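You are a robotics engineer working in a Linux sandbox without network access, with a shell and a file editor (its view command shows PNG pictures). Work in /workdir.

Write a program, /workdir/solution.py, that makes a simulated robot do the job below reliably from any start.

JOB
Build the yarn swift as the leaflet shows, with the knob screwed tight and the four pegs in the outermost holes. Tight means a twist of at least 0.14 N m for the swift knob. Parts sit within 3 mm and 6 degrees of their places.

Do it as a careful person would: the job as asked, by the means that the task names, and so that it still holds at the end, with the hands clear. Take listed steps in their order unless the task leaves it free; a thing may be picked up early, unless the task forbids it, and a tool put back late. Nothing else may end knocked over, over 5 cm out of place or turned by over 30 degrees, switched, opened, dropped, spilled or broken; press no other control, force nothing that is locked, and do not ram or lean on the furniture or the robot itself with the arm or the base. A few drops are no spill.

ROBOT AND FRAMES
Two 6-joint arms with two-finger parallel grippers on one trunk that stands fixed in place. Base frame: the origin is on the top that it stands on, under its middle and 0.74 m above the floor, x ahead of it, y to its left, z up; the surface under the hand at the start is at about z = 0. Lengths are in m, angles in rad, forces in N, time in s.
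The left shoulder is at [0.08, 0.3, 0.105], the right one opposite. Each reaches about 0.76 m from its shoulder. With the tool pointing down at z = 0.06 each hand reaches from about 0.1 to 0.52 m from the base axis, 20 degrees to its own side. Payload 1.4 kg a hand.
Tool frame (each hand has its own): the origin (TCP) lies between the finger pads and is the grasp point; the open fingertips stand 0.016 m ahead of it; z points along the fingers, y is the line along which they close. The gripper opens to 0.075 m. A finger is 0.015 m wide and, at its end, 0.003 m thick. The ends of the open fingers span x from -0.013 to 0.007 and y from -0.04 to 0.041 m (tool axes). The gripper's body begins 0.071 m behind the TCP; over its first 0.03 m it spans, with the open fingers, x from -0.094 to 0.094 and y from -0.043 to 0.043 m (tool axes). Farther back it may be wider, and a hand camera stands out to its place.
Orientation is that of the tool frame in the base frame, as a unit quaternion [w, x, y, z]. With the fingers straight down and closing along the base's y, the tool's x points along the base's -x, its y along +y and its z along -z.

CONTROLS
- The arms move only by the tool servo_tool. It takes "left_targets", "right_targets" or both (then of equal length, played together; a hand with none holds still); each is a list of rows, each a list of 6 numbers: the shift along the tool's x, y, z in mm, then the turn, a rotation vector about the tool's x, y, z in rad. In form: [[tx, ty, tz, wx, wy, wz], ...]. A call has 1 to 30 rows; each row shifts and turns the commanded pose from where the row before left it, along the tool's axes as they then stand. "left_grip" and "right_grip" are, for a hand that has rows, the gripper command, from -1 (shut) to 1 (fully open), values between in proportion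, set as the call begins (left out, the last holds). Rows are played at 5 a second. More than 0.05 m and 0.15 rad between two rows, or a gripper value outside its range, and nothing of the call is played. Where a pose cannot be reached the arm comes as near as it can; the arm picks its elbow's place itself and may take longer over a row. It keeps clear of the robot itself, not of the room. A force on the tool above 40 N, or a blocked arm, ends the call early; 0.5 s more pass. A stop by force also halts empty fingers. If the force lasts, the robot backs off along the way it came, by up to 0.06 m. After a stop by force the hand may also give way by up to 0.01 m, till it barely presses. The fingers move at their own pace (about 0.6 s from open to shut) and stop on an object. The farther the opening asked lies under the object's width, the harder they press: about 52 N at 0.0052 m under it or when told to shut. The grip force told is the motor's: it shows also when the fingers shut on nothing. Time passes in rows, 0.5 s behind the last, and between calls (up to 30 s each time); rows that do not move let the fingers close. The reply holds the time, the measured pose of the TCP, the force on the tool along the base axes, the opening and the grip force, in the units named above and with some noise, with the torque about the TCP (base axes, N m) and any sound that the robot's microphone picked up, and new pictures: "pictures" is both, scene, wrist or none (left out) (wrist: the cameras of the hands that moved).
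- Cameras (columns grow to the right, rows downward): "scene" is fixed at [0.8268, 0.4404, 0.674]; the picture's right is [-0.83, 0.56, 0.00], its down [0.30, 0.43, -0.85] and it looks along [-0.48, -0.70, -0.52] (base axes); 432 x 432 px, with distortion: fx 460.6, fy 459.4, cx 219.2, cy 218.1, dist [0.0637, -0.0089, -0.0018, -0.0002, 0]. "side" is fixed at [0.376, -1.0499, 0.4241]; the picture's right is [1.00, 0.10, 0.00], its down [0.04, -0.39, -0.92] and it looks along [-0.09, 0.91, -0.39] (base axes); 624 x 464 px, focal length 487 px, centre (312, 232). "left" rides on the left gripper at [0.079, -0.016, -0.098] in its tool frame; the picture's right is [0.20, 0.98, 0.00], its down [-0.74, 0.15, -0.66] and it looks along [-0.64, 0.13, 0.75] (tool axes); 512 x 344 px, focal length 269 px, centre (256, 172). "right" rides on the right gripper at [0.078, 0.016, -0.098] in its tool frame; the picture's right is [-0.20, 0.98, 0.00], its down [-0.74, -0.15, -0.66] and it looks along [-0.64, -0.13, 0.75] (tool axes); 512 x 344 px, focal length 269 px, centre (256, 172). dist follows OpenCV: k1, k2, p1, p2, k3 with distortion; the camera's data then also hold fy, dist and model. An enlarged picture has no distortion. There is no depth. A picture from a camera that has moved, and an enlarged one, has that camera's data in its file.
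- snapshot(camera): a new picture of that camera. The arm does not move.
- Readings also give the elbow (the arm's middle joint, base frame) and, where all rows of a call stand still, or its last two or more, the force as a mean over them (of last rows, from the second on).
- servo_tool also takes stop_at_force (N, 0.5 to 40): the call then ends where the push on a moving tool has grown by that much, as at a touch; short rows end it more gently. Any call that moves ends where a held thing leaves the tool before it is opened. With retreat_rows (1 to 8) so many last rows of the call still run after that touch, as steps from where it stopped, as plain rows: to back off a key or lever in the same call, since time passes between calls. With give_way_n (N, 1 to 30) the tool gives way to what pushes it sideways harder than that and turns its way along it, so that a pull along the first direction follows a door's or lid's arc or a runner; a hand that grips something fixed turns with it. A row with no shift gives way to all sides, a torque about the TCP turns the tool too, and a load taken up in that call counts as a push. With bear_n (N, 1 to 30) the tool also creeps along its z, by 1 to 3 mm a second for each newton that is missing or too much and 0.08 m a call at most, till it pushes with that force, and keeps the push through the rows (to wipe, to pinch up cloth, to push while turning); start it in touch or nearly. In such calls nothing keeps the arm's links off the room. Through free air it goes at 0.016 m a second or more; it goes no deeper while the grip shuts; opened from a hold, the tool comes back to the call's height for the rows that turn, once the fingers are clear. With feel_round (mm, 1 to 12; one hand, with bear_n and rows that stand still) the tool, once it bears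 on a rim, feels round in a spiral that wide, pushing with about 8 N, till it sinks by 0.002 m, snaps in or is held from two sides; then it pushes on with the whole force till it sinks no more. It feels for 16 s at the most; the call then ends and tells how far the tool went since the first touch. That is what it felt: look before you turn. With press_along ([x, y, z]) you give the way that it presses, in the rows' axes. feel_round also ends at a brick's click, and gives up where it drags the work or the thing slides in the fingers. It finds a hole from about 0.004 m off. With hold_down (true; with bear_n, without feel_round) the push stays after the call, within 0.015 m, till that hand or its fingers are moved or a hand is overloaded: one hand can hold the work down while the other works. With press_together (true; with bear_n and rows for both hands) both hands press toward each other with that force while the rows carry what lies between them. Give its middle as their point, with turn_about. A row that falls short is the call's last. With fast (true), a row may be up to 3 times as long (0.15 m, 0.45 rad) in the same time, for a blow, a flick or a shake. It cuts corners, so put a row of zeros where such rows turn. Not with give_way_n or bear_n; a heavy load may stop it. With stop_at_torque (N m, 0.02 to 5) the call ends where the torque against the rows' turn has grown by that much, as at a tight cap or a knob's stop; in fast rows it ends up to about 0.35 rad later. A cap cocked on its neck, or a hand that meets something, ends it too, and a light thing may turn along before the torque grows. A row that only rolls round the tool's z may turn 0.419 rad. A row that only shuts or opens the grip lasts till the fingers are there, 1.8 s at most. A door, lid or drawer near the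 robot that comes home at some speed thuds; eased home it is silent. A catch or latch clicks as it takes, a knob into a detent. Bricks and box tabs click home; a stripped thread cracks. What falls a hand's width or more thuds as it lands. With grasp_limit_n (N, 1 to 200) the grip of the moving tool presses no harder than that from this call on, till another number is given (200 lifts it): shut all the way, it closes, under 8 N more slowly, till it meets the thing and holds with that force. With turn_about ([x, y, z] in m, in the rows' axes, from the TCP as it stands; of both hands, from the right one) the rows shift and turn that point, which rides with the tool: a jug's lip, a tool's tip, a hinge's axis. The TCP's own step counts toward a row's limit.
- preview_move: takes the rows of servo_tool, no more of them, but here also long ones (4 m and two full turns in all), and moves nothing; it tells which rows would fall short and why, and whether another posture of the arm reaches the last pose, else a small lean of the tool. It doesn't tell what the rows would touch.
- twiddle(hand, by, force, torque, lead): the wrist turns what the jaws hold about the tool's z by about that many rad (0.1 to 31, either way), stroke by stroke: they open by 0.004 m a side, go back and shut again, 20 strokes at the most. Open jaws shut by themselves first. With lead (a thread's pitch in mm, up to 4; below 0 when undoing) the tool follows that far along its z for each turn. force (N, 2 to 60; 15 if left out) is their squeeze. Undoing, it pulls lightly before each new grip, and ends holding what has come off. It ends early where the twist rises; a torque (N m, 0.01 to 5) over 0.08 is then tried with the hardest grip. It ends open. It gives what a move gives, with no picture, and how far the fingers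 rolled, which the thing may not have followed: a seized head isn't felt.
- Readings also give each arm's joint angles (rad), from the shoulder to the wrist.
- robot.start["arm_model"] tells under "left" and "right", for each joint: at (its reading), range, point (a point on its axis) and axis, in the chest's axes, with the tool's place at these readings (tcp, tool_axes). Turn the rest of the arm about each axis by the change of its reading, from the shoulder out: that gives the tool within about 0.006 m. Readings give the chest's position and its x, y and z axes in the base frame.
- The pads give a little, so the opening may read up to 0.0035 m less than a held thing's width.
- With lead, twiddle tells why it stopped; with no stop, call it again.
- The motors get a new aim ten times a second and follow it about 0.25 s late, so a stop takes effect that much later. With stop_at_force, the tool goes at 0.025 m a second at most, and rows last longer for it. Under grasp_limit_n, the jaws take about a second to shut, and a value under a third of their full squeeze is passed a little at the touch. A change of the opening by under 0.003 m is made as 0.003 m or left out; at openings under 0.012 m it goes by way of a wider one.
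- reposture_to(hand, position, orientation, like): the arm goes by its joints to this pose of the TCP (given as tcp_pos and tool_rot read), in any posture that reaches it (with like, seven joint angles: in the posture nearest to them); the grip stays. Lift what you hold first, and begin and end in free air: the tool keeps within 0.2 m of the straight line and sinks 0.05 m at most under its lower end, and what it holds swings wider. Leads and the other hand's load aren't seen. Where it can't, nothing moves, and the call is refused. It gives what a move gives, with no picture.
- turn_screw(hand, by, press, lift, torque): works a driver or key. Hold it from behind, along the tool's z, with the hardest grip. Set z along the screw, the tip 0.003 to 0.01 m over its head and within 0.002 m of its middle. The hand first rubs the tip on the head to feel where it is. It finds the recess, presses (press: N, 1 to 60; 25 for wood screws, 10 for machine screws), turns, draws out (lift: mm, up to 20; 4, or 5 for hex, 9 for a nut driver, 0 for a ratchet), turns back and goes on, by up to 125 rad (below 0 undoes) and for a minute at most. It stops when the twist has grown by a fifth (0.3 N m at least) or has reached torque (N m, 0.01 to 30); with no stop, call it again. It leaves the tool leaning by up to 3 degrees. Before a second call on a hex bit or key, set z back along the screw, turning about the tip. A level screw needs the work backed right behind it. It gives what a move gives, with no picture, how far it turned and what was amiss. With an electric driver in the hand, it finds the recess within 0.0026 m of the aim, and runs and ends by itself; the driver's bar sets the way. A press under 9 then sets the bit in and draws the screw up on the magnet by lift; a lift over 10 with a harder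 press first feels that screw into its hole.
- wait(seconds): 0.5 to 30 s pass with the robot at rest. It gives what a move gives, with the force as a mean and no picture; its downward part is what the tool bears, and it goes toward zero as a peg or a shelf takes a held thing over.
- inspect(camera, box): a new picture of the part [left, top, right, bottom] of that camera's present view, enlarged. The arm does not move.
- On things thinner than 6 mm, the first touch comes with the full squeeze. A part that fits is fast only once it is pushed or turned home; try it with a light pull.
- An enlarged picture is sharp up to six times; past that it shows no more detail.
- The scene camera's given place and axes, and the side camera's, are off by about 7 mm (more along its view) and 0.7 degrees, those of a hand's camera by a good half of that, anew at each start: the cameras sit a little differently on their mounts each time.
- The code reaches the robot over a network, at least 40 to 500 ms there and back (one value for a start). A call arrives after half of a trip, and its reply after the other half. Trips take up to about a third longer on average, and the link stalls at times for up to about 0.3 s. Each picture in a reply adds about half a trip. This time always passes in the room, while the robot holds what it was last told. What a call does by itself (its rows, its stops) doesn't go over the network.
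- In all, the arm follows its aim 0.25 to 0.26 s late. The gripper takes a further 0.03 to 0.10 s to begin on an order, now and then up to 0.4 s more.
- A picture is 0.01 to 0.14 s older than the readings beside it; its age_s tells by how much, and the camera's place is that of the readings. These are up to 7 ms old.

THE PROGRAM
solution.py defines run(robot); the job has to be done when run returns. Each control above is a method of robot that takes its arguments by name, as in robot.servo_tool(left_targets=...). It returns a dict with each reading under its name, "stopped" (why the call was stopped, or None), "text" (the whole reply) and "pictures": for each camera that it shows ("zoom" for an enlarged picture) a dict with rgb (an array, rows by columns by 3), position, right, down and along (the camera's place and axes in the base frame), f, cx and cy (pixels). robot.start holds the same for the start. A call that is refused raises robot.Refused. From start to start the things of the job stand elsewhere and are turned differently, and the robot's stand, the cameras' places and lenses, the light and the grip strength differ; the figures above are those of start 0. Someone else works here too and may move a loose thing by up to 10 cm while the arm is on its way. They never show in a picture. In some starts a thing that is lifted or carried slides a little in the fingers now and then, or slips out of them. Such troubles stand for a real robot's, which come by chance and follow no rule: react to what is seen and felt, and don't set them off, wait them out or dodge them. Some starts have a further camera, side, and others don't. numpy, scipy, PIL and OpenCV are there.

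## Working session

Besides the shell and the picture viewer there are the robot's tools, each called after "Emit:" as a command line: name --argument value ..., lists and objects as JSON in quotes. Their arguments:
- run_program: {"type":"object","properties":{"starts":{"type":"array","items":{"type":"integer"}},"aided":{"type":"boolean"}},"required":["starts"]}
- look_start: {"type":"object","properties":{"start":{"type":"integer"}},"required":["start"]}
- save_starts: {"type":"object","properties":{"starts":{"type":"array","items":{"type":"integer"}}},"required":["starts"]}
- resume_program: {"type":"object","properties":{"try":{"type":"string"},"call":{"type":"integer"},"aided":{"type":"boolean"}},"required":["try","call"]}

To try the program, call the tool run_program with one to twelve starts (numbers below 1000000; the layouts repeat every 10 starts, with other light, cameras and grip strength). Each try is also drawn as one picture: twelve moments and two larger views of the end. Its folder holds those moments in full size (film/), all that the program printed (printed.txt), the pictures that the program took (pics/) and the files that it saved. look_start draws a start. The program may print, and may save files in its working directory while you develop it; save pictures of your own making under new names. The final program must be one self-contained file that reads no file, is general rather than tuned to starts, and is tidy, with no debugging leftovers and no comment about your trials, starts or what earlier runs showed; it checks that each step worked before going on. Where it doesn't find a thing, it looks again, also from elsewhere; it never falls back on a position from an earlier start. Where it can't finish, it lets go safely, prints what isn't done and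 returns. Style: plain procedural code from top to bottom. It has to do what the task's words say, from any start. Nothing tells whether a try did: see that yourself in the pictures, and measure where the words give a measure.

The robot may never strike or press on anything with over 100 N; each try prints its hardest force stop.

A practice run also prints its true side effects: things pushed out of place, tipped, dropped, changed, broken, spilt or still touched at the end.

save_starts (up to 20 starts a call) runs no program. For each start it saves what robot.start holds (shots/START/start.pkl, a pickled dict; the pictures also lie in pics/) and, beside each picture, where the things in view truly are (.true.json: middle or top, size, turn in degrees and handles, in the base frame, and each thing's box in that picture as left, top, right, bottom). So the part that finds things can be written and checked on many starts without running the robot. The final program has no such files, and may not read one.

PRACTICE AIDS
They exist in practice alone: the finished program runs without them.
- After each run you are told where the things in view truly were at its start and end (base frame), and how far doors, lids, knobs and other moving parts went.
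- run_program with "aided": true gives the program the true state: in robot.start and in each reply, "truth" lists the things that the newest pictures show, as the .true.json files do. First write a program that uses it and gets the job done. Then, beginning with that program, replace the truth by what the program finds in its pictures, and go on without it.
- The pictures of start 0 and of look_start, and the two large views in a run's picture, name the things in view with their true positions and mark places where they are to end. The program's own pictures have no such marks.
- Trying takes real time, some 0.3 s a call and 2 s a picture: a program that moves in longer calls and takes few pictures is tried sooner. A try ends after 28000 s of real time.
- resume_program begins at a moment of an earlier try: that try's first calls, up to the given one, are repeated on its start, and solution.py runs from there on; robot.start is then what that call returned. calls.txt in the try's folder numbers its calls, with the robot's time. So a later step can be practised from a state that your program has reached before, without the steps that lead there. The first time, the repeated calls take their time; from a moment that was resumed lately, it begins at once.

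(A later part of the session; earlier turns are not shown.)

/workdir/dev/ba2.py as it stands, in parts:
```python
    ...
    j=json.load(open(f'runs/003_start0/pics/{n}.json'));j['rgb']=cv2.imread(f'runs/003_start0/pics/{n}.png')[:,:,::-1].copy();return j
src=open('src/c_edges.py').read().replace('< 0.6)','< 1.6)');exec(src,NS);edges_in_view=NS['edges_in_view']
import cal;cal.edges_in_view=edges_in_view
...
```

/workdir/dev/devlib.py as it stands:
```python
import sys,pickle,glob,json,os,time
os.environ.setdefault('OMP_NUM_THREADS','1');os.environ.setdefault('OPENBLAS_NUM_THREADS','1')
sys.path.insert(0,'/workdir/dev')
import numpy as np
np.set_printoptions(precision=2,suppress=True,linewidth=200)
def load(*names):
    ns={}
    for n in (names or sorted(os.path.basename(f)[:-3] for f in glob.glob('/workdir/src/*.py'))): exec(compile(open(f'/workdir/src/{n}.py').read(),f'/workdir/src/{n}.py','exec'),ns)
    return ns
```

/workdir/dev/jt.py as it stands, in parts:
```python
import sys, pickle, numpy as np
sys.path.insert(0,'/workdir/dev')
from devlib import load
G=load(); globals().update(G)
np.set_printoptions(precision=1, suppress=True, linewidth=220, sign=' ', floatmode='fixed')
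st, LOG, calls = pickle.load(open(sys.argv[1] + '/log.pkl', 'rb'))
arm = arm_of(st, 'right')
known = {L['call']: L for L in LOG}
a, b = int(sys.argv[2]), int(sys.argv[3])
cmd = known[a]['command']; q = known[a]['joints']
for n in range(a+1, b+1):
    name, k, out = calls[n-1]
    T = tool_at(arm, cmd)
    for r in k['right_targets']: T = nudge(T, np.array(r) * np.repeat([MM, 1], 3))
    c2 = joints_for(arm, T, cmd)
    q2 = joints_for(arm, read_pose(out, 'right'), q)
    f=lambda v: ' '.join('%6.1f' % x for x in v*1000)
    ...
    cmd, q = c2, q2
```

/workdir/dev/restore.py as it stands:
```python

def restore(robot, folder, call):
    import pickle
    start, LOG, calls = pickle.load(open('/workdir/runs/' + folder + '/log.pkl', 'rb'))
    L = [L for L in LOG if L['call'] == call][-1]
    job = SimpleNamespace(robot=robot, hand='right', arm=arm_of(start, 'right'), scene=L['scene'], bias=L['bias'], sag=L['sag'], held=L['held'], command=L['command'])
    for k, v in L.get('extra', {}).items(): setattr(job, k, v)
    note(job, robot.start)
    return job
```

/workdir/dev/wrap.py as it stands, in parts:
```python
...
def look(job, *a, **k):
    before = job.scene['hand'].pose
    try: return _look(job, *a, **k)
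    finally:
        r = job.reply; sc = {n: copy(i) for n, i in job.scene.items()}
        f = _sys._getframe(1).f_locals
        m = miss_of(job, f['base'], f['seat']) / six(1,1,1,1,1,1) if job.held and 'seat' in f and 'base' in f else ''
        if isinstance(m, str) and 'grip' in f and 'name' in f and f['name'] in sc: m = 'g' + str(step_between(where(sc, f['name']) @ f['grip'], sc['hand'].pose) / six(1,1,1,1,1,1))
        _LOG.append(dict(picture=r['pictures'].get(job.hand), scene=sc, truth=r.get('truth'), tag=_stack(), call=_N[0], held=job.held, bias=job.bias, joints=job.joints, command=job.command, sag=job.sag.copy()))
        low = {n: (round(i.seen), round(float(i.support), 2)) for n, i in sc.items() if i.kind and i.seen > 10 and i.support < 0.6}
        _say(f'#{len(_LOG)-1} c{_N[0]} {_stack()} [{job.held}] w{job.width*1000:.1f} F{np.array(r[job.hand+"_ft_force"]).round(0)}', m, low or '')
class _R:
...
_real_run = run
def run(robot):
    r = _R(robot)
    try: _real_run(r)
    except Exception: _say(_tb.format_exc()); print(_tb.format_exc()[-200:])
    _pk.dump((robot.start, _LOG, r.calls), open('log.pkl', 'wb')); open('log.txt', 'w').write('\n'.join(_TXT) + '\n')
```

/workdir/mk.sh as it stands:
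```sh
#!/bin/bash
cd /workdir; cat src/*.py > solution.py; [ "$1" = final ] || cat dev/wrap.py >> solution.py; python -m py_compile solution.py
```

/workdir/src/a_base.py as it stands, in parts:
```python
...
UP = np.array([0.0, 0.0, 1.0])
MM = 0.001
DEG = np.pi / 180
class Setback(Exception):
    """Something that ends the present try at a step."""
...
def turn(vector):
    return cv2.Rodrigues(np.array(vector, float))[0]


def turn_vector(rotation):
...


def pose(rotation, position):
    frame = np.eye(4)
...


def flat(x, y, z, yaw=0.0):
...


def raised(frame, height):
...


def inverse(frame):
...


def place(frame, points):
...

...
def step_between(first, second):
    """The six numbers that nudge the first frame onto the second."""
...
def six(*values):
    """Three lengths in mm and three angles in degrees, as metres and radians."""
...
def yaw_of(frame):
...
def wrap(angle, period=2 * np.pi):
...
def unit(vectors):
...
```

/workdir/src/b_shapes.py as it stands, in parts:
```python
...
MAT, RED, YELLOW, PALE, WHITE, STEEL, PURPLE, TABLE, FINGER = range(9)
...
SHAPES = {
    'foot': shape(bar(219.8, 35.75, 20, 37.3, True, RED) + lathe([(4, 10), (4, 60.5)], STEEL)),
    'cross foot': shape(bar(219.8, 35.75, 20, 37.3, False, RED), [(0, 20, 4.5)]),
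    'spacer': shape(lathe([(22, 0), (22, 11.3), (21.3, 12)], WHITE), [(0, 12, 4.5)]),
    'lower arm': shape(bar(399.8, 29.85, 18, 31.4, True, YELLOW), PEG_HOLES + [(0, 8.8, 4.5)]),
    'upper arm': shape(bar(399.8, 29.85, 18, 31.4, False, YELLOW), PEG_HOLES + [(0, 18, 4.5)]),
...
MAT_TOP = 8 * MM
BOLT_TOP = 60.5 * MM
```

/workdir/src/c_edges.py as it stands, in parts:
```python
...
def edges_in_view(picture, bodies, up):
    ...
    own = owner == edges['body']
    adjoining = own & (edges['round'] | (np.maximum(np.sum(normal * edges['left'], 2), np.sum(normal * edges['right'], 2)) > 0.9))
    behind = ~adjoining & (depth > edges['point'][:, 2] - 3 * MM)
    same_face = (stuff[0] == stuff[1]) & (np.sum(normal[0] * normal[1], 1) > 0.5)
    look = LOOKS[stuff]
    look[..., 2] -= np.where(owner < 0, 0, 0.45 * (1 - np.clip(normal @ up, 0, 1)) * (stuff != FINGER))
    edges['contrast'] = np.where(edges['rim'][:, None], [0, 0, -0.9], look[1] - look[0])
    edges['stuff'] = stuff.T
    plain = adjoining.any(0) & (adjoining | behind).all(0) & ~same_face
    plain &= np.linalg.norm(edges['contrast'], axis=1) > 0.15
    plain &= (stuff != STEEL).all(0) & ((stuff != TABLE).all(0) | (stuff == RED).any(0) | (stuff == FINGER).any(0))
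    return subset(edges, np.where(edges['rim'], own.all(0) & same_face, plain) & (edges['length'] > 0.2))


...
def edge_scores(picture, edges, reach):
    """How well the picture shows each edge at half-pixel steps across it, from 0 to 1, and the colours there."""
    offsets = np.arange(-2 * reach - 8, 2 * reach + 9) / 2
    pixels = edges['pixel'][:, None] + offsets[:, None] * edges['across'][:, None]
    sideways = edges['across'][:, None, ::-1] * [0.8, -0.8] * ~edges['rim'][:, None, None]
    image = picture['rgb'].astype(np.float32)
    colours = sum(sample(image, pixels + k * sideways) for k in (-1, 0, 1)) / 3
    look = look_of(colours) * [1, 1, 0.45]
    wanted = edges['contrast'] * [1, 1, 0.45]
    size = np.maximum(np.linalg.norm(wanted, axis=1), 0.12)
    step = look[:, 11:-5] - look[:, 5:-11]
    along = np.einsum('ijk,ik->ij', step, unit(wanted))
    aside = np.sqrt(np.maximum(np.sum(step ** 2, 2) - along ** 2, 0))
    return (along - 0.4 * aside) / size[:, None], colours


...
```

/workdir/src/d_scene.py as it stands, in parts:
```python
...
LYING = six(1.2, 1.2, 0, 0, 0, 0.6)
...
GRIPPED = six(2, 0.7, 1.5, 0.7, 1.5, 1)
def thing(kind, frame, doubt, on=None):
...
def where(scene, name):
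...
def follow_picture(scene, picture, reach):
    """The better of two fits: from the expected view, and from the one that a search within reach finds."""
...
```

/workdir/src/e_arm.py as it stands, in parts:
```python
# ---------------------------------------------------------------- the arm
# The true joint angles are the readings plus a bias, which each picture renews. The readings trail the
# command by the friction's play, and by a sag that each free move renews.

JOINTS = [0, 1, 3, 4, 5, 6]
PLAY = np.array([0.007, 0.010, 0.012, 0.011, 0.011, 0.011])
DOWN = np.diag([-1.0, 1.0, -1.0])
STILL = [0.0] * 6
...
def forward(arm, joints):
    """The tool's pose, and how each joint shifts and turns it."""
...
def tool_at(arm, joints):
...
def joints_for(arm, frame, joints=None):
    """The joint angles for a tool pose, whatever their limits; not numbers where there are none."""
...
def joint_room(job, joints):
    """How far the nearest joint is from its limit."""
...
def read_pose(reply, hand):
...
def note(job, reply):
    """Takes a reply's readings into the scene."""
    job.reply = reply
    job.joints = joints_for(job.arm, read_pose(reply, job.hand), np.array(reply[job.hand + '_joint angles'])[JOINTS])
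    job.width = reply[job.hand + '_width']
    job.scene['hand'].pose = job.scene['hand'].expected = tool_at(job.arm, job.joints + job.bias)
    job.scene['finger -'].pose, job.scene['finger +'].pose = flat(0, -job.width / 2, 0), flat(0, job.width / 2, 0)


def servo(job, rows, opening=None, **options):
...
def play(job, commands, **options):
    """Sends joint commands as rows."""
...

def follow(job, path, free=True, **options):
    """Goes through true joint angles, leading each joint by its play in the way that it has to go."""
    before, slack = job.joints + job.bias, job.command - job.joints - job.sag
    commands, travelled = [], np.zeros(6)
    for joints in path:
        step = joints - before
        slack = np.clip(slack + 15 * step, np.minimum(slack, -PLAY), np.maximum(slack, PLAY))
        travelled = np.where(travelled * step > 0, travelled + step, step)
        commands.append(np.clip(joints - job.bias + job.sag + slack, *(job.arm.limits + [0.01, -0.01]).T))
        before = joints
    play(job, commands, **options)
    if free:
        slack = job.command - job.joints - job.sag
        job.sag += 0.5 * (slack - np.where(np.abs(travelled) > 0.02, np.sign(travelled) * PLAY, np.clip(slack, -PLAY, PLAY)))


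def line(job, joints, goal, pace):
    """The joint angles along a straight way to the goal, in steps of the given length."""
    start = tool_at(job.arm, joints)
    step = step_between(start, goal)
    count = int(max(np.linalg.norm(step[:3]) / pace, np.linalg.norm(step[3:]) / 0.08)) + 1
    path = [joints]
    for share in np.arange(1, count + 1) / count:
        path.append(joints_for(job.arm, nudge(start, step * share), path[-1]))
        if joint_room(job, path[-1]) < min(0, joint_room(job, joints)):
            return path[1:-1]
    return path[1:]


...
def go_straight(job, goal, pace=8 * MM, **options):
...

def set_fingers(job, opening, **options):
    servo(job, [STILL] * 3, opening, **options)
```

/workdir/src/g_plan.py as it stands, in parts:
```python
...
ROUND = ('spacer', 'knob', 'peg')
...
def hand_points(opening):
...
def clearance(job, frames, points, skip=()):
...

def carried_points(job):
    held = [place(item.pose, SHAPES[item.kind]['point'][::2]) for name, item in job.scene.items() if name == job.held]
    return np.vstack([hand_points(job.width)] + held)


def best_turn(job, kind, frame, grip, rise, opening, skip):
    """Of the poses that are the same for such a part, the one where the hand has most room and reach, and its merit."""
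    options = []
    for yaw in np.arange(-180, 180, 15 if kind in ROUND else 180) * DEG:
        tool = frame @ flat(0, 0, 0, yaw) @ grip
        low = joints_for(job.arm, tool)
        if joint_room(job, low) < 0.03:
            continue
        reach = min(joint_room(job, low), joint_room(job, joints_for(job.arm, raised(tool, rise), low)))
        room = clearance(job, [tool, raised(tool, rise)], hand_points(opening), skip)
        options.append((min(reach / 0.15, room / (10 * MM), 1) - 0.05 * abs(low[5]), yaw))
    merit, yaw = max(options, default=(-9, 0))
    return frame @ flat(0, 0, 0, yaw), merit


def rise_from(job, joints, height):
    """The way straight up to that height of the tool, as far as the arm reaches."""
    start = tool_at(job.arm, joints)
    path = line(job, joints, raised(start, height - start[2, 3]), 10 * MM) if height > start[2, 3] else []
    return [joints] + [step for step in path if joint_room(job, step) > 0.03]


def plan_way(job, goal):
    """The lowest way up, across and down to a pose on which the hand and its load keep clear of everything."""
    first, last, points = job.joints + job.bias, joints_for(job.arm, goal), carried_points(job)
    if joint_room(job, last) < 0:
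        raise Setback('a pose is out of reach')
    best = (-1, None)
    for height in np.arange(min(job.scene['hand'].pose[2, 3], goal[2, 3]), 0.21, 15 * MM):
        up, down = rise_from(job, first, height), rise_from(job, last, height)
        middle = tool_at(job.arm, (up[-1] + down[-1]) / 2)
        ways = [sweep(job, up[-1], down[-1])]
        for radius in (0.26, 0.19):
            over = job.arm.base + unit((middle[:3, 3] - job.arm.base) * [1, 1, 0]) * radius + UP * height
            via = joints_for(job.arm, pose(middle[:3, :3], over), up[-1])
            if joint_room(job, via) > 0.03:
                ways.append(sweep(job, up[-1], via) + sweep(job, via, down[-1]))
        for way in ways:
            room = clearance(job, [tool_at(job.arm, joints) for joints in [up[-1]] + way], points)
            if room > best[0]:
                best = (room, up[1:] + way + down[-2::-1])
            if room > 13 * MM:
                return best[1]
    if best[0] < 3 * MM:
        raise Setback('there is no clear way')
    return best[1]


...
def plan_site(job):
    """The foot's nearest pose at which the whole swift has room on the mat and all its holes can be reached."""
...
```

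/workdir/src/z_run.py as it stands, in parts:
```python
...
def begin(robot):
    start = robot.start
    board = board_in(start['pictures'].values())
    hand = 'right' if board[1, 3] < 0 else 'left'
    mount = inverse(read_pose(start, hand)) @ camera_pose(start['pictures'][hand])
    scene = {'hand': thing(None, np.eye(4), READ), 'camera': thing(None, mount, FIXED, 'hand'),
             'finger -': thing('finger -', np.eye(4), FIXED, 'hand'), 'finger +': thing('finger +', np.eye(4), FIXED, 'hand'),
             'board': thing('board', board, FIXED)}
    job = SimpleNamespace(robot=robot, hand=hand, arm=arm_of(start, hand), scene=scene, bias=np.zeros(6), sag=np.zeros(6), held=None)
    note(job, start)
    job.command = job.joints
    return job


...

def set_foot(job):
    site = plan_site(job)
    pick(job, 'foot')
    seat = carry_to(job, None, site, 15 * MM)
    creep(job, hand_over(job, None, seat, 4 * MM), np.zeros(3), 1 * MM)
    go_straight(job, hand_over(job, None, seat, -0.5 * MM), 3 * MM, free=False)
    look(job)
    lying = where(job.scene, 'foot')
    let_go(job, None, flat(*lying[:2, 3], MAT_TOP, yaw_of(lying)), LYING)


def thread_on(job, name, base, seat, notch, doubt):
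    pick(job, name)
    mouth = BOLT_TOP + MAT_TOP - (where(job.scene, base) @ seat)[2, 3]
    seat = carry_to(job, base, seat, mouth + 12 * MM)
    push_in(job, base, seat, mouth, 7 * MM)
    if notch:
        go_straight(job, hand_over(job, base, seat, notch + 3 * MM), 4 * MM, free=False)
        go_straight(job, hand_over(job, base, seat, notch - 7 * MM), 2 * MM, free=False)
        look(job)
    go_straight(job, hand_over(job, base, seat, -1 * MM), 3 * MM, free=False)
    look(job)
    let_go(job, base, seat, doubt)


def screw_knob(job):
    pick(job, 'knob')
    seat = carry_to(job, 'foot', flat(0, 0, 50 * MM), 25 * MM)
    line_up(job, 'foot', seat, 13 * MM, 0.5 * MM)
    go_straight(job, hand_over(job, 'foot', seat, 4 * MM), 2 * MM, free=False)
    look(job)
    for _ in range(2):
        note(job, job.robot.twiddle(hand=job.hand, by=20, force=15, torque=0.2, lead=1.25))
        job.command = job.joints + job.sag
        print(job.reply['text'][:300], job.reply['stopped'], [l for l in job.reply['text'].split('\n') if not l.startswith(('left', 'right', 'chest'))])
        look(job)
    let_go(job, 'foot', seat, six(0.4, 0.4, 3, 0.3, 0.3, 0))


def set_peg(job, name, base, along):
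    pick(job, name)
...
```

View /tmp/o.png

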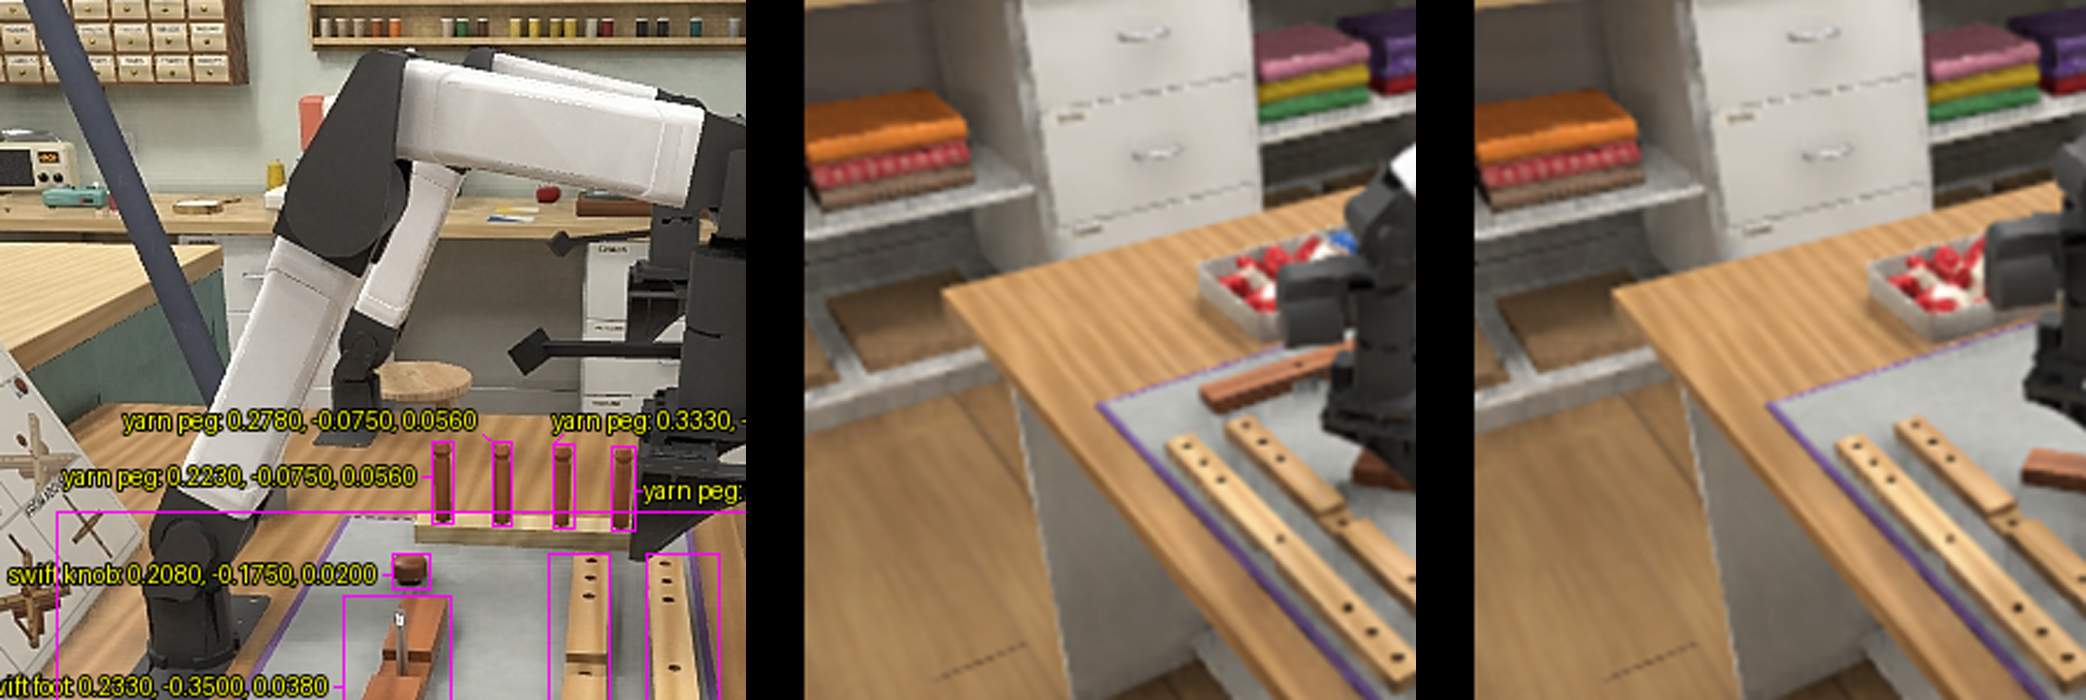

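```bash
cd /workdir && python - <<'EOF'
import re
def sub(path, a, b, n=1):
    s=open(path).read(); assert a in s, (path, a); open(path,'w').write(s.replace(a,b,n))
# edges: either polarity for white on the mat
sub('src/c_edges.py', """    plain = adjoining.any(0)""", """    edges['either'] = (stuff == WHITE).any(0) & (stuff == MAT).any(0)
    plain = adjoining.any(0)""")
sub('src/c_edges.py', """    aside = np.sqrt(""", """    along = np.where(edges['either'][:, None], np.abs(along), along)
    aside = np.sqrt(""")
sub('src/b_shapes.py', "(4, 60.5)", "(4, 61)")
sub('src/b_shapes.py', "BOLT_TOP = 60.5 * MM", "BOLT_TOP = 61 * MM")
# arm
sub('src/e_arm.py', """# The true joint angles are the readings plus a bias, which each picture renews. The readings trail the
# command by the friction's play, and by a sag that each free move renews.
""", """# The true joint angles are the readings plus the gears' backlash and a bias, which each picture renews. They
# trail the command by the friction's play and by a sag, which each free move renews.
""")
sub('src/e_arm.py', "PLAY = np.array([0.007, 0.010, 0.012, 0.011, 0.011, 0.011])", """SHOULDER = 1
PLAY = np.array([0.0085, 0.012, 0.013, 0.012, 0.0115, 0.0115])
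BACKLASH = np.array([0.0025, 0.0005, 0.0005, 0.002, 0.0013, 0.0012])
SCATTER = 0.002""")
sub('src/e_arm.py', """    job.joints = joints_for(job.arm, read_pose(reply, job.hand), np.array(reply[job.hand + '_joint angles'])[JOINTS])
""", """    read = joints_for(job.arm, read_pose(reply, job.hand), np.array(reply[job.hand + '_joint angles'])[JOINTS])
    job.joints = np.clip(job.joints, read - BACKLASH, read + BACKLASH)
""")
s=open('src/e_arm.py').read()
a=s.index("def follow("); b=s.index("def line(")
s=s[:a]+'''def follow(job, path, free=True, **options):
    """Goes through true joint angles, leading each joint by its play in the way that it has to go."""
    before, slack = job.joints + job.bias, job.command - job.joints - job.sag
    commands, travelled = [], np.zeros(6)
    for joints in path:
        step = joints - before
        slack = np.where(step == 0, slack, np.clip(slack + 15 * step, -job.play, job.play))
        travelled = np.where(travelled * step >= 0, travelled + step, step)
        commands.append(np.clip(joints - job.bias + job.sag + slack, *(job.arm.limits + [0.01, -0.01]).T))
        before = joints
    play(job, commands, **options)
    if free:
        slack, way = job.command - job.joints - job.sag, np.sign(travelled) * (np.abs(travelled) > 0.01)
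        surprise = slack - np.where(way, way * job.play, np.clip(slack, -1.2 * job.play, 1.2 * job.play))
        job.sag = job.sag + 0.5 * surprise
        job.play = np.clip(job.play + 0.1 * way * surprise * (np.abs(travelled) < 0.15), 0.5 * PLAY, 2 * PLAY)


'''+s[b:]
a=s.index("def set_fingers(")
s=s[:a]+'''def slopes_at(job, point):
    """How each joint shifts a point of the tool and turns the tool."""
    frame, slopes = forward(job.arm, job.joints + job.bias)
    return np.vstack([slopes[:3] + np.cross(slopes[3:].T, frame[:3, :3] @ point).T, slopes[3:]])


def adjust(job, error, slopes):
    """Makes up for an error, given in tolerances, with no more joints than pay: each one lands with some scatter."""
    options = []
    for used in product((0, 1), repeat=6):
        step = used * np.linalg.lstsq(slopes * used, error, rcond=1e-6)[0]
        cost = np.sum((error - slopes @ step) ** 2) + np.sum((slopes * used * SCATTER) ** 2) + 0.05 * sum(used)
        options.append((cost + 100 * step @ step, step))
    step = min(options[1:], key=lambda option: option[0])[1]
    rise = min(step[SHOULDER], 0) * np.eye(6)[SHOULDER]
    follow(job, [job.joints + job.bias + part for part in (rise, (rise + step) / 2, step)])


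'''+s[a:]
open('src/e_arm.py','w').write(s)
# plan
s=open('src/g_plan.py').read()
a=s.index("def carried_points("); b=s.index("def rise_from(")
s=s[:a]+'''def room_from_upper_arm(arm, joints, points):
    swing, lift = [turn(axis * angle) for axis, angle in zip(arm.axes[:2], joints - arm.at)]
    offsets = place(tool_at(arm, joints), points) - arm.points[0] - swing @ (arm.points[1] - arm.points[0])
    along = swing @ lift @ unit(arm.points[2] - arm.points[1])
    return np.linalg.norm(offsets - np.outer(np.maximum(offsets @ along, 0), along), axis=1).min(initial=1) - 0.045


def best_turn(job, kind, frame, grip, rise, opening, skip, roll=0.0):
    """Of the poses that are the same for such a part, the one where the hand has most room and reach.

    Returns its merit, the wrist's roll there, and the pose."""
    options = [(-9, 0, 0)]
    for yaw in np.arange(-180, 180, 15 if kind in ROUND else 180) * DEG:
        tool = frame @ flat(0, 0, 0, yaw) @ grip
        low = joints_for(job.arm, tool)
        if joint_room(job, low) < 0.03:
            continue
        reach = min(joint_room(job, low), joint_room(job, joints_for(job.arm, raised(tool, rise), low)))
        room = clearance(job, [tool, raised(tool, rise)], hand_points(opening), skip)
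        merit = min(reach / 0.15, room / (10 * MM), 1)
        options.append((merit - (0.05 if kind in ROUND else 0.3) * abs(low[5] - roll), merit, low[5], yaw))
    _, merit, roll, yaw = max(options) if len(options) > 1 else (0, -9, 0, 0)
    return merit, roll, frame @ flat(0, 0, 0, yaw)


'''.replace("    options = [(-9, 0, 0)]\n","    options = []\n").replace("max(options) if len(options) > 1 else (0, -9, 0, 0)","max(options, default=(0, -9, 0, 0))")+s[b:]
s=s.replace("""    first, last, points = job.joints + job.bias, joints_for(job.arm, goal), carried_points(job)
""","""    first, last = job.joints + job.bias, joints_for(job.arm, goal)
    load = place(job.scene[job.held].pose, SHAPES[job.scene[job.held].kind]['point'][::2]) if job.held else np.zeros((0, 3))
    points = np.vstack([hand_points(job.width), load])
""")
s=s.replace("for radius in (0.26, 0.19):","for radius in (0.26, 0.19, 0.32):")
s=s.replace("""[up[-1]] + way], points)
""","""[up[-1]] + way], points)
            room = min(room, *[room_from_upper_arm(job.arm, joints, load) for joints in way])
""")
open('src/g_plan.py','w').write(s)
EOF
cat > src/h_handle.py <<'EOF'
# ---------------------------------------------------------------- looking, taking and placing

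def view_now(job):
    hand = {name: copy(job.scene[name]) for name in ('hand', 'finger -', 'finger +')}
    return SimpleNamespace(picture=job.reply['pictures'][job.hand], joints=job.joints, hand=hand)


def settle_scene(scene):
    for item in scene.values():
        if item.on is None:
            item.expected = item.pose


def look(job, *names):
    """Takes a picture and fits the scene to it; the named things have to be where the scene has them."""
    servo(job, [STILL], pictures='wrist')
    job.scene = follow_picture(job.scene, job.reply['pictures'][job.hand], 24)
    job.bias = joints_for(job.arm, job.scene['hand'].pose, job.joints + job.bias) - job.joints
    settle_scene(job.scene)
    if job.held and job.width < SHAPES[job.scene[job.held].kind]['size'][1] - 7 * MM:
        raise Setback(f'the {job.held} is not in the fingers')
    for name in names:
        if name and job.scene[name].seen > 15 and job.scene[name].support < 0.25:
            raise Setback(f'the {name} is not where it was')


def travel(job, goal, **options):
    follow(job, plan_way(job, goal), **options)


def error_to(job, goal, point):
    """How a point of the tool has to shift, and the tool to turn, to be as at the goal."""
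    frame = job.scene['hand'].pose
    return np.r_[place(goal, point) - place(frame, point), turn_vector(goal[:3, :3] @ frame[:3, :3].T)]


def creep(job, goal, tolerance):
    """Goes to a near pose and corrects by the readings till it is within the tolerances."""
    go_straight(job, goal)
    for _ in range(4):
        error = error_to(job, goal, np.zeros(3)) / tolerance
        if np.abs(error).max() < 1:
            return
        adjust(job, error, slopes_at(job, np.zeros(3)) / tolerance[:, None])


def grips(kind):
    """Tool poses on a part that leave its joint free; a leaning tool reaches farther."""
    along, height, leans = {'foot': (0.032, 0.020, (0, 10)), 'cross foot': (0.032, 0.020, (0, 10)),
                            'lower arm': (0.032, 0.019, (0, 10)), 'upper arm': (0.030, 0.019, (0, 10)),
                            'spacer': (0, 0.0185, (0,)), 'knob': (0, 0.0225, (0,)), 'peg': (0, 0.055, (20, 10))}[kind]
    return [pose(turn([0, -lean * DEG, 0]) @ DOWN, [along, 0, height]) for lean in leans]


def pick(job, name, goal):
    """Takes a part, in a grip that also suits its goal, and lifts it a little."""
    kind = job.scene[name].kind
    width = SHAPES[kind]['size'][1]
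    opening, options = width + 20 * MM, []
    for grip in grips(kind):
        placing, roll, _ = best_turn(job, kind, goal, grip, 30 * MM, width + 12 * MM, ['board', name])
        taking, _, frame = best_turn(job, kind, where(job.scene, name), grip, 30 * MM, opening, ['board', name], roll)
        options.append((min(taking, placing, 0.7), frame, grip))
    merit, frame, grip = max(options, key=lambda option: option[0])
    if merit < -0.1:
        raise Setback(f'the {name} cannot be reached')
    job.scene[name] = thing(kind, frame, LYING)
    set_fingers(job, opening)
    depth = min(min(SHAPES[kind]['size'][2], 20 * MM if kind == 'foot' else 1) - grip[2, 3] + 16 * MM, 25 * MM)
    travel(job, raised(frame @ grip, depth + 18 * MM))
    look(job, name)
    creep(job, raised(where(job.scene, name) @ grip, depth + 3 * MM), six(2, 2, 3, 1, 1, 1))
    look(job, name)
    creep(job, where(job.scene, name) @ grip, six(1, 1, 1.3, 0.7, 0.7, 0.7))
    set_fingers(job, 0)
    look(job, name)
    job.scene[name] = thing(kind, inverse(job.scene['hand'].pose) @ where(job.scene, name), GRIPPED, 'hand')
    job.held = name
    go_straight(job, raised(job.scene['hand'].pose, 22 * MM))
    look(job, name)


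def miss_of(job, base, seat):
    """How far the held part is from a seat on its base, along the seat's axes."""
    return step_between(where(job.scene, base) @ seat, where(job.scene, job.held))


def hand_over(job, base, seat, height):
    return raised(where(job.scene, base) @ seat, height) @ inverse(job.scene[job.held].pose)


def carry_to(job, base, seat, height):
    """Brings the held part above its seat; returns the seat, turned as suits the hand."""
    item = job.scene[job.held]
    merit, _, frame = best_turn(job, item.kind, where(job.scene, base) @ seat, inverse(item.pose), height,
                                job.width + 12 * MM, ['board'], job.joints[5])
    if merit < -0.5:
        raise Setback(f'the place for the {job.held} cannot be reached')
    seat = inverse(where(job.scene, base)) @ frame
    travel(job, hand_over(job, base, seat, height))
    look(job, base, job.held)
    return seat


def push_in(job, base, seat, mouth, entry):
    """Brings the held part into the mouth of a fit, which is so high above the seat and so high on the part.

    The shoulder alone dips it, as that keeps the aim. Where it catches, it is lifted and aimed anew, ever wider."""
    hover, dips = 2.5 * MM, 0
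    go_straight(job, hand_over(job, base, seat, mouth + hover + MM))
    for _ in range(50):
        look(job, base, job.held)
        point = place(job.scene[job.held].pose, UP * entry)
        wide = 0.35 * MM * np.sqrt(max(dips - 1, 0))
        error = error_to(job, hand_over(job, base, seat @ flat(wide * np.cos(2.4 * dips), wide * np.sin(2.4 * dips), 0), mouth), point)
        height, slopes = -error[2], slopes_at(job, point)
        if height < -2 * MM and np.linalg.norm(error[:2]) < 3 * MM + wide:
            return
        weights = np.eye(6)
        weights[:2, 2] = -slopes[:2, SHOULDER] / slopes[2, SHOULDER]
        weights /= six(0.55, 0.55, 2, 1.3, 1.3, 1.2)[:, None]
        error = weights @ error + [0, 0, hover * weights[2, 2], 0, 0, 0]
        if max(np.linalg.norm(error[:2]), *np.abs(error[2:])) < 1:
            dip = np.eye(6)[SHOULDER] * -(height + 4 * MM) / slopes[2, SHOULDER]
            follow(job, [job.joints + job.bias + dip * share for share in (0.25, 0.5, 0.75, 1)], free=False)
            dips += 1
        else:
            adjust(job, error, weights @ slopes)
    raise Setback(f'the {job.held} does not go in')


def let_go(job, base, seat, doubt):
    """Opens the fingers a little and rises."""
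    name, job.held = job.held, None
    job.scene[name] = thing(job.scene[name].kind, seat, doubt, base)
    set_fingers(job, job.width + 14 * MM)
    follow(job, rise_from(job, job.joints + job.bias, job.scene['hand'].pose[2, 3] + 25 * MM))
    look(job, name)


EOF
python - <<'EOF'
s=open('/workdir/src/z_run.py').read()
s=s.replace("bias=np.zeros(6), sag=np.zeros(6), held=None)","held=None,\n                          joints=np.array(start[hand + '_joint angles'])[JOINTS], bias=np.zeros(6), sag=np.zeros(6), play=PLAY)")
a=s.index("def set_foot(")
s=s[:a]+'''def set_foot(job):
    site = plan_site(job)
    pick(job, 'foot', site)
    seat = carry_to(job, None, site, 15 * MM)
    creep(job, hand_over(job, None, seat, 4 * MM), six(2, 2, 2, 1, 1, 1))
    go_straight(job, hand_over(job, None, seat, -0.5 * MM), 3 * MM, free=False)
    look(job, 'foot')
    lying = where(job.scene, 'foot')
    let_go(job, None, flat(*lying[:2, 3], MAT_TOP, yaw_of(lying)), LYING)


def thread_on(job, name, base, seat, lap, doubt):
    """Puts a part over the bolt and down to its seat, through a half-lap of that height if it has one."""
    pick(job, name, where(job.scene, base) @ seat)
    top = BOLT_TOP + MAT_TOP - (where(job.scene, base) @ seat)[2, 3]
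    seat = carry_to(job, base, seat, top + 12 * MM)
    entry = lap / 2 + 0.2 * MM if lap else 0
    push_in(job, base, seat, top - entry, entry)
    for _ in range(4):
        if lap:
            go_straight(job, hand_over(job, base, seat, lap + 2 * MM), 4 * MM, free=False)
            go_straight(job, hand_over(job, base, seat, lap - 6 * MM), 2 * MM, free=False)
            look(job, base, name)
            if miss_of(job, base, seat)[2] > lap - 2.5 * MM:
                continue
        go_straight(job, hand_over(job, base, seat, -0.5 * MM), 3 * MM, free=False)
        look(job, name)
        if miss_of(job, base, seat)[2] < 4 * MM:
            break
    let_go(job, base, seat, doubt)


def screw_knob(job):
    pick(job, 'knob', where(job.scene, 'foot') @ flat(0, 0, 50 * MM))
    seat = carry_to(job, 'foot', flat(0, 0, 50 * MM), 25 * MM)
    raise Setback('stop here')


def set_peg(job, name, base, along):
    pick(job, name, where(job.scene, base) @ flat(along, 0, 2 * MM))
    seat = carry_to(job, base, flat(along, 0, 2 * MM), 30 * MM)
    push_in(job, base, seat, 16 * MM, 0)
    go_straight(job, hand_over(job, base, seat, -1 * MM), 3 * MM, free=False)
    look(job)
    let_go(job, base, seat, six(0.4, 0.4, 3, 2, 2, 0))


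'''+s[s.index("def run("):]
open('/workdir/src/z_run.py','w').write(s)
s=open('/workdir/dev/wrap.py').read()
s=s.replace("sag=job.sag.copy()))","sag=job.sag.copy(), extra={k: copy(v) for k, v in vars(job).items() if k not in ('robot', 'arm', 'scene', 'reply', 'views')}))")
s=s.replace("F{np.array(r[job.hand+\"_ft_force\"]).round(0)}', m,","F{np.array(r[job.hand+\"_ft_force\"]).round(0)}', m, f\"dips{f['dips']}\" if 'dips' in f else '',")
open('/workdir/dev/wrap.py','w').write(s)
s=open('/workdir/dev/restore.py').read()
s=s.replace("command=L['command'])","command=L['command'], joints=L['joints'], play=PLAY)")
open('/workdir/dev/restore.py','w').write(s)
EOF
./mk.sh
```

```text
(no output)
```

Emit:
run_program --starts '[0]' --aided true

```text
start 0: the program ran to its end; ended at 106 s after 57 calls; force stops 0; side effects: sw cross is still touched; picture: runs/014_start0/film.png
truly, at the start (base frame, m): swift foot middle [0.233, -0.35, 0.038], turned 90.0 degrees; cross foot middle [0.258, -0.59, 0.018], turned -180.0 degrees; nylon spacer middle [0.178, -0.515, 0.014], turned -90.0 degrees; swift arm middle [0.363, -0.335, 0.017], turned 90.0 degrees; swift arm middle [0.426, -0.335, 0.017], turned 90.0 degrees; yarn peg middle [0.388, -0.075, 0.056], turned -90.0 degrees; yarn peg middle [0.333, -0.075, 0.056], turned -90.0 degrees; yarn peg middle [0.278, -0.075, 0.056], turned -90.0 degrees; yarn peg middle [0.223, -0.075, 0.056], turned -90.0 degrees; swift knob middle [0.208, -0.175, 0.02], turned -90.0 degrees; swift parts board middle [0.288, -0.35, 0.013], turned 90.0 degrees
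truly, at the end (base frame, m): swift foot middle [0.234, -0.32, 0.038], turned 130.0 degrees; cross foot middle [0.233, -0.321, 0.061], turned -141.0 degrees; nylon spacer middle [0.178, -0.515, 0.014], turned -90.0 degrees; swift arm middle [0.363, -0.335, 0.017], turned 90.0 degrees; swift arm middle [0.426, -0.335, 0.017], turned 90.0 degrees; yarn peg middle [0.388, -0.075, 0.056], turned -90.0 degrees; yarn peg middle [0.333, -0.075, 0.056], turned -90.0 degrees; yarn peg middle [0.278, -0.075, 0.056], turned -90.0 degrees; yarn peg middle [0.223, -0.075, 0.056], turned -90.0 degrees; swift knob middle [0.208, -0.175, 0.02], turned -90.0 degrees; swift parts board middle [0.288, -0.35, 0.013], turned 90.0 degrees; yarn swift leaflet middle [-0.141, -0.308, 0.133], turned 95.0 degrees
k(job, *a, **k)
                ~~~~~^^^^^^^^^^^^^^
  File "solution.py", line 940, in look
    raise Setback(f'the {name} is not where it was')
<run_path>.Setback: the cross foot is not where it was
```

```bash
cd /workdir; cut -c1-200 runs/014_start0/log.txt | grep -v "^ *File\|^    "
```

```text
#0 c19 pick<set_foot [None] w56.0 F[-0. -2.  1.] g[  1.05   0.9  -32.65  -0.62  -0.21   0.25]  
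#1 c21 pick<set_foot [None] w56.0 F[1. 2. 2.] g[  0.55   1.27 -19.62  -0.37  -0.08   0.22]  
#2 c24 pick<set_foot [None] w35.7 F[-0.  3.  4.] g[-0.47 -0.08 -0.18 -0.24 -0.14  0.18]  
#3 c26 pick<set_foot [foot] w35.7 F[ 1.  1. -4.] g[-0.51 -0.02 -0.15 -0.26 -0.16  0.14]  
#4 c28 carry_to<set_foot [foot] w35.7 F[-0. -0.  0.] [ 2.65  1.23 14.11  0.01 -0.73 -0.11]  
#5 c31 set_foot [foot] w35.7 F[ 2. -1.  3.]   
#6 c34 let_go<set_foot [None] w49.7 F[ 2.  1. -4.]   
#7 c37 pick<thread_on [None] w55.6 F[1. 1. 2.] g[  1.32   0.47 -33.85   0.02   0.06   0.31]  
#8 c39 pick<thread_on [None] w55.6 F[-0. -0.  1.] g[  0.46  -0.46 -21.13   0.4   -0.43   0.13]  
#9 c42 pick<thread_on [None] w35.5 F[ 0. -2.  4.] g[-0.58  0.15 -0.34  0.14 -0.15 -0.31]  
#10 c44 pick<thread_on [cross foot] w35.4 F[ 1.  0. -4.] g[-0.99 -0.03  0.2   0.01 -0.4  -0.43]  
#11 c46 carry_to<thread_on [cross foot] w35.4 F[ 4. -1.  0.] [ 2.99  3.3  77.25  0.18 -0.73  0.21]  
#12 c48 push_in<thread_on [cross foot] w35.4 F[-1.  1.  1.] [ 2.34 -0.39 53.73  0.27 -0.59  0.01] dips0 
#13 c50 push_in<thread_on [cross foot] w35.4 F[1. 0. 1.] [ 1.94 -0.58 52.41  0.46 -0.32  0.22] dips0 
#14 c52 push_in<thread_on [cross foot] w35.4 F[ 4.  2. -1.] [ 0.15 -0.   53.22  0.54 -0.11  0.33] dips0 {'cross foot': (86, 0.55)}
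#15 c54 push_in<thread_on [cross foot] w35.4 F[-1.  0.  1.] [-2.73  0.04 45.91  1.99  2.64  0.72] dips1 
#16 c57 thread_on [cross foot] w35.5 F[ 0.  1. 14.] [-1.55 -1.48 27.96 -1.45  0.32  0.41]  {'cross foot': (69, 0.11)}
Traceback (most recent call last):
<run_path>.Setback: the cross foot is not where it was
```

```bash
cd /workdir && python dev/ov.py runs/014_start0 /tmp/o.png 1.5 13 14 15 16; sed -i 's/print(_tb.format_exc()\[-200:\])/print(_tb.format_exc().strip().split("\\n")[-1])/' dev/wrap.py; python dev/jt.py runs/014_start0 48 57
```

```text
49  3 dc    0.0   -0.0    5.2   -0.0   -1.0    0.0 | dq   -2.6    6.1    1.5   -3.3   -0.2   -3.8 | c-q   -4.2    6.6   12.0   -1.5   16.7   -6.8 | 
50  1 dc    0.0    0.0    0.0    0.0    0.0    0.0 | dq   -0.2   -0.2    0.5   -0.4   -0.0   -2.0 | c-q   -4.1    6.7   11.5   -1.1   16.8   -4.8 | sag   -0.3   -0.2   -4.0    2.0    1.9   -2.6
51  3 dc   -0.0  -25.8    0.0   25.0   -0.0  -12.9 | dq    1.3   -4.1   -0.5   10.5    1.4   -0.6 | c-q   -5.3  -15.0   12.0   13.4   15.4  -17.0 | 
52  1 dc    0.0    0.0    0.0    0.0    0.0    0.0 | dq    0.1   -0.8    0.7    0.1    0.0    0.1 | c-q   -5.5  -14.2   11.3   13.2   15.4  -17.2 | sag   -0.3   -0.2   -3.8    2.0    2.5   -3.7
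53  4 dc    0.0   74.3    0.0   -0.0    0.0    0.0 | dq   -0.2   50.1    2.9    1.4    4.5   -4.4 | c-q   -5.2   10.0    8.4   11.8   10.9  -12.8 | 
54  1 dc    0.0    0.0    0.0    0.0    0.0    0.0 | dq   -0.0    1.6   -0.3    0.6    0.5   -0.0 | c-q   -5.2    8.4    8.7   11.3   10.4  -12.8 | sag   -0.3   -0.2   -3.8    2.0    2.5   -3.7
55  6 dc   20.9  -49.4  105.1 -161.0    6.7   40.6 | dq   22.2  -60.9   61.6  -83.4   24.8   29.2 | c-q   -6.5   19.9   52.1  -66.4   -7.6   -1.4 | 
56 13 dc  -16.2   39.8   24.2  -35.0  -22.3  -22.3 | dq   -6.1   25.0   27.0  -35.8   -0.8   -5.8 | c-q  -16.6   34.7   49.3  -65.6  -29.1  -17.9 | 
57  1 dc    0.0    0.0    0.0    0.0    0.0    0.0 | dq    0.6    2.4    4.6   -5.4    2.4    3.2 | c-q  -17.3   32.3   44.7  -60.2  -31.5  -21.1 | sag   -0.3   -0.2   -3.8    2.0    2.5   -3.7
```

View /tmp/o.png

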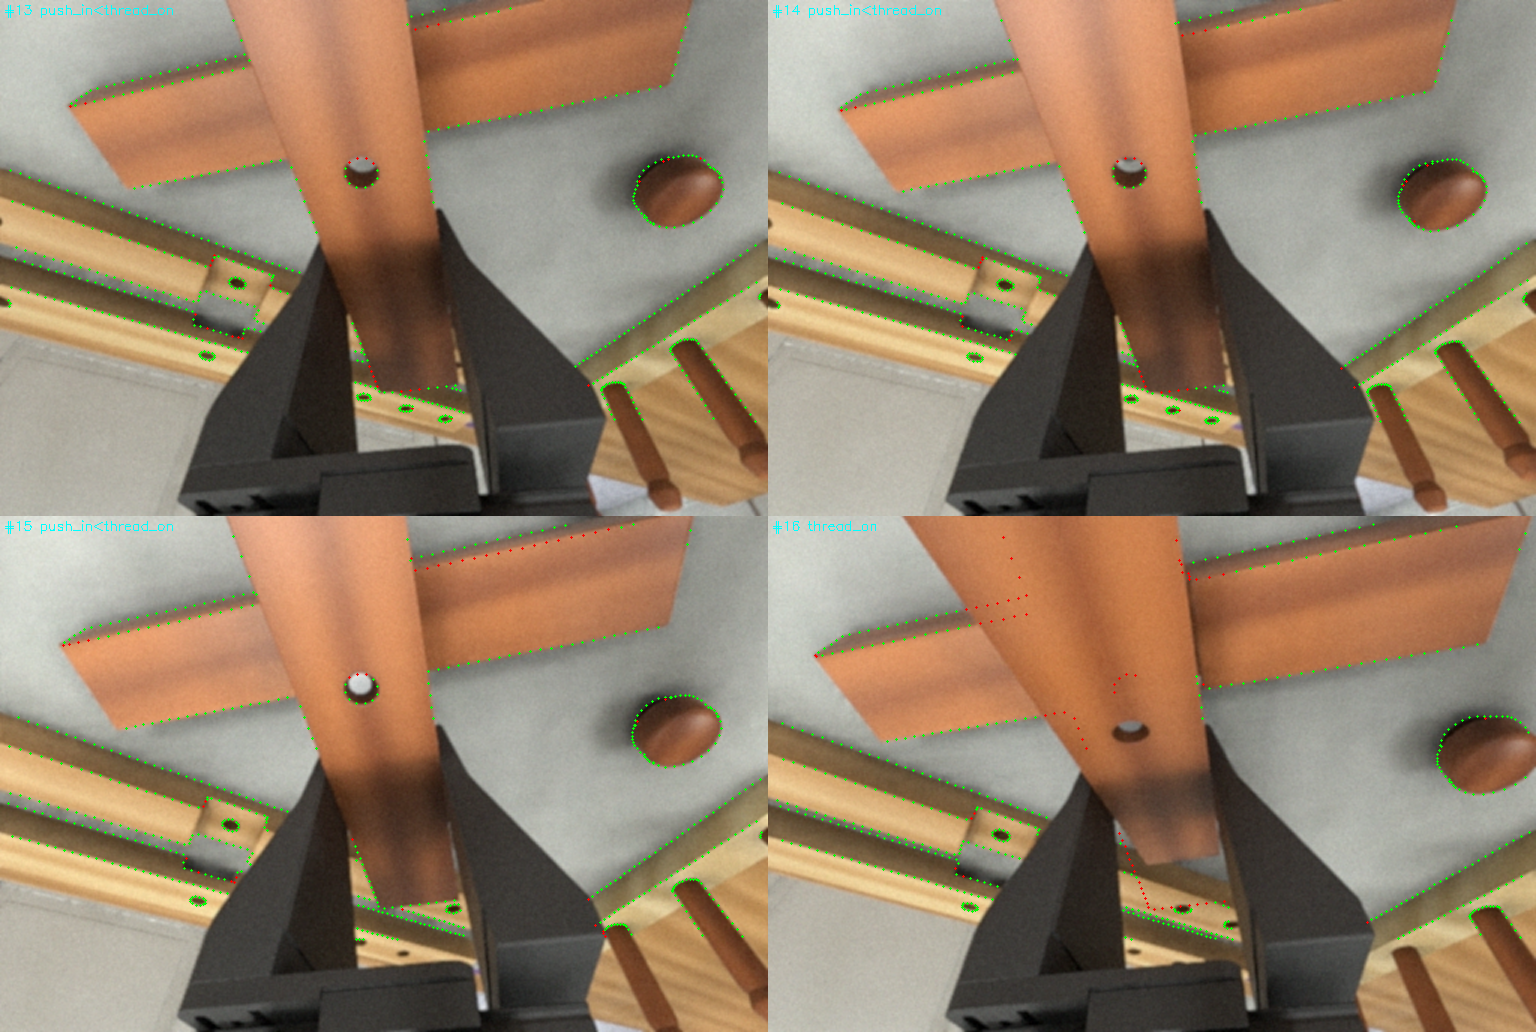

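```bash
cd /workdir && cat > dev/exp2.py <<'EOF'

def run(robot):
    job = restore(robot, '014_start0', 54)
    base, seat = 'foot', flat(0, 0, 0, np.pi / 2)
    if abs(miss_of(job, base, seat)[5]) > 1: seat = seat @ flat(0, 0, 0, np.pi)
    for h in [45, 43, 41, 39, 37, 34, 30, 26, 22, 18, 14, 8]:
        go_straight(job, hand_over(job, base, seat, h * MM), 2 * MM, free=False)
        look(job)
EOF
cat src/*.py dev/restore.py dev/exp2.py dev/wrap.py > solution.py
```

```text
(no output)
```

Emit:
resume_program --try "014_start0" --call 54 --aided true

```text
start 0: the program ran to its end; ended at 127 s after 24 calls; force stops 0; side effects: sw cross is still touched; picture: runs/015_start0/film.png
truly, at the start (base frame, m): swift foot middle [0.233, -0.35, 0.038], turned 90.0 degrees; cross foot middle [0.258, -0.59, 0.018], turned -180.0 degrees; nylon spacer middle [0.178, -0.515, 0.014], turned -90.0 degrees; swift arm middle [0.363, -0.335, 0.017], turned 90.0 degrees; swift arm middle [0.426, -0.335, 0.017], turned 90.0 degrees; yarn peg middle [0.388, -0.075, 0.056], turned -90.0 degrees; yarn peg middle [0.333, -0.075, 0.056], turned -90.0 degrees; yarn peg middle [0.278, -0.075, 0.056], turned -90.0 degrees; yarn peg middle [0.223, -0.075, 0.056], turned -90.0 degrees; swift knob middle [0.208, -0.175, 0.02], turned -90.0 degrees; swift parts board middle [0.288, -0.35, 0.013], turned 90.0 degrees
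truly, at the end (base frame, m): swift foot middle [0.234, -0.32, 0.038], turned 130.0 degrees; cross foot middle [0.235, -0.32, 0.027], turned -140.0 degrees; nylon spacer middle [0.178, -0.515, 0.014], turned -90.0 degrees; swift arm middle [0.363, -0.335, 0.017], turned 90.0 degrees; swift arm middle [0.426, -0.335, 0.017], turned 90.0 degrees; yarn peg middle [0.388, -0.075, 0.056], turned -90.0 degrees; yarn peg middle [0.333, -0.075, 0.056], turned -90.0 degrees; yarn peg middle [0.278, -0.075, 0.056], turned -90.0 degrees; yarn peg middle [0.223, -0.075, 0.056], turned -90.0 degrees; swift knob middle [0.208, -0.175, 0.02], turned -90.0 degrees; swift parts board middle [0.288, -0.35, 0.013], turned 90.0 degrees; yarn swift leaflet middle [-0.141, -0.308, 0.133], turned 95.0 degrees
```

```bash
cd /workdir && cut -c1-200 runs/015_start0/log.txt; python dev/ov.py runs/015_start0 /tmp/o.png 3 180,60,310,190 0 1 2 3 4 5 6 7
```

```text
#0 c2  [cross foot] w35.4 F[ 4. -0.  1.] [ 0.86 -0.44 45.38  0.06 -0.23 -0.09]  {'cross foot': (86, 0.57)}
#1 c4  [cross foot] w35.4 F[ 0. -1.  1.] [ 0.84 -0.45 44.38 -0.1  -0.08  0.09]  {'cross foot': (86, 0.57)}
#2 c6  [cross foot] w35.4 F[ 0. -0.  3.] [ 0.71 -0.63 41.9   0.05  0.1   0.11]  
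#3 c8  [cross foot] w35.4 F[3. 1. 4.] [ 0.55 -0.51 41.97 -0.01  0.16 -0.08]  
#4 c10  [cross foot] w35.4 F[2. 1. 1.] [ 0.85 -0.51 39.09 -0.34 -0.28 -0.12]  
#5 c12  [cross foot] w35.4 F[1. 1. 0.] [ 0.77 -0.38 33.74 -0.06  0.03  0.08]  {'upper arm': (32, 0.46)}
#6 c14  [cross foot] w35.4 F[-0. -1.  2.] [ 0.84 -0.24 29.01 -0.09 -0.12  0.08]  
#7 c16  [cross foot] w35.4 F[-0.  1.  2.] [ 0.85  0.64 25.51 -0.11 -0.14  0.05]  {'upper arm': (22, 0.5)}
#8 c18  [cross foot] w35.4 F[-0.  2.  1.] [ 0.85  0.04 21.97  0.26 -0.04  0.36]  
#9 c20  [cross foot] w35.4 F[0. 1. 2.] [ 0.56 -0.34 17.98  0.13  0.23 -0.06]  
#10 c22  [cross foot] w35.4 F[4. 1. 0.] [ 0.68 -0.82 13.85  0.16 -0.48  0.13]  {'cross foot': (55, 0.46)}
#11 c24  [cross foot] w35.4 F[ 0. -2.  1.] [ 0.77 -0.69  8.68  0.11  0.49  0.1 ]  {'cross foot': (55, 0.58)}
```

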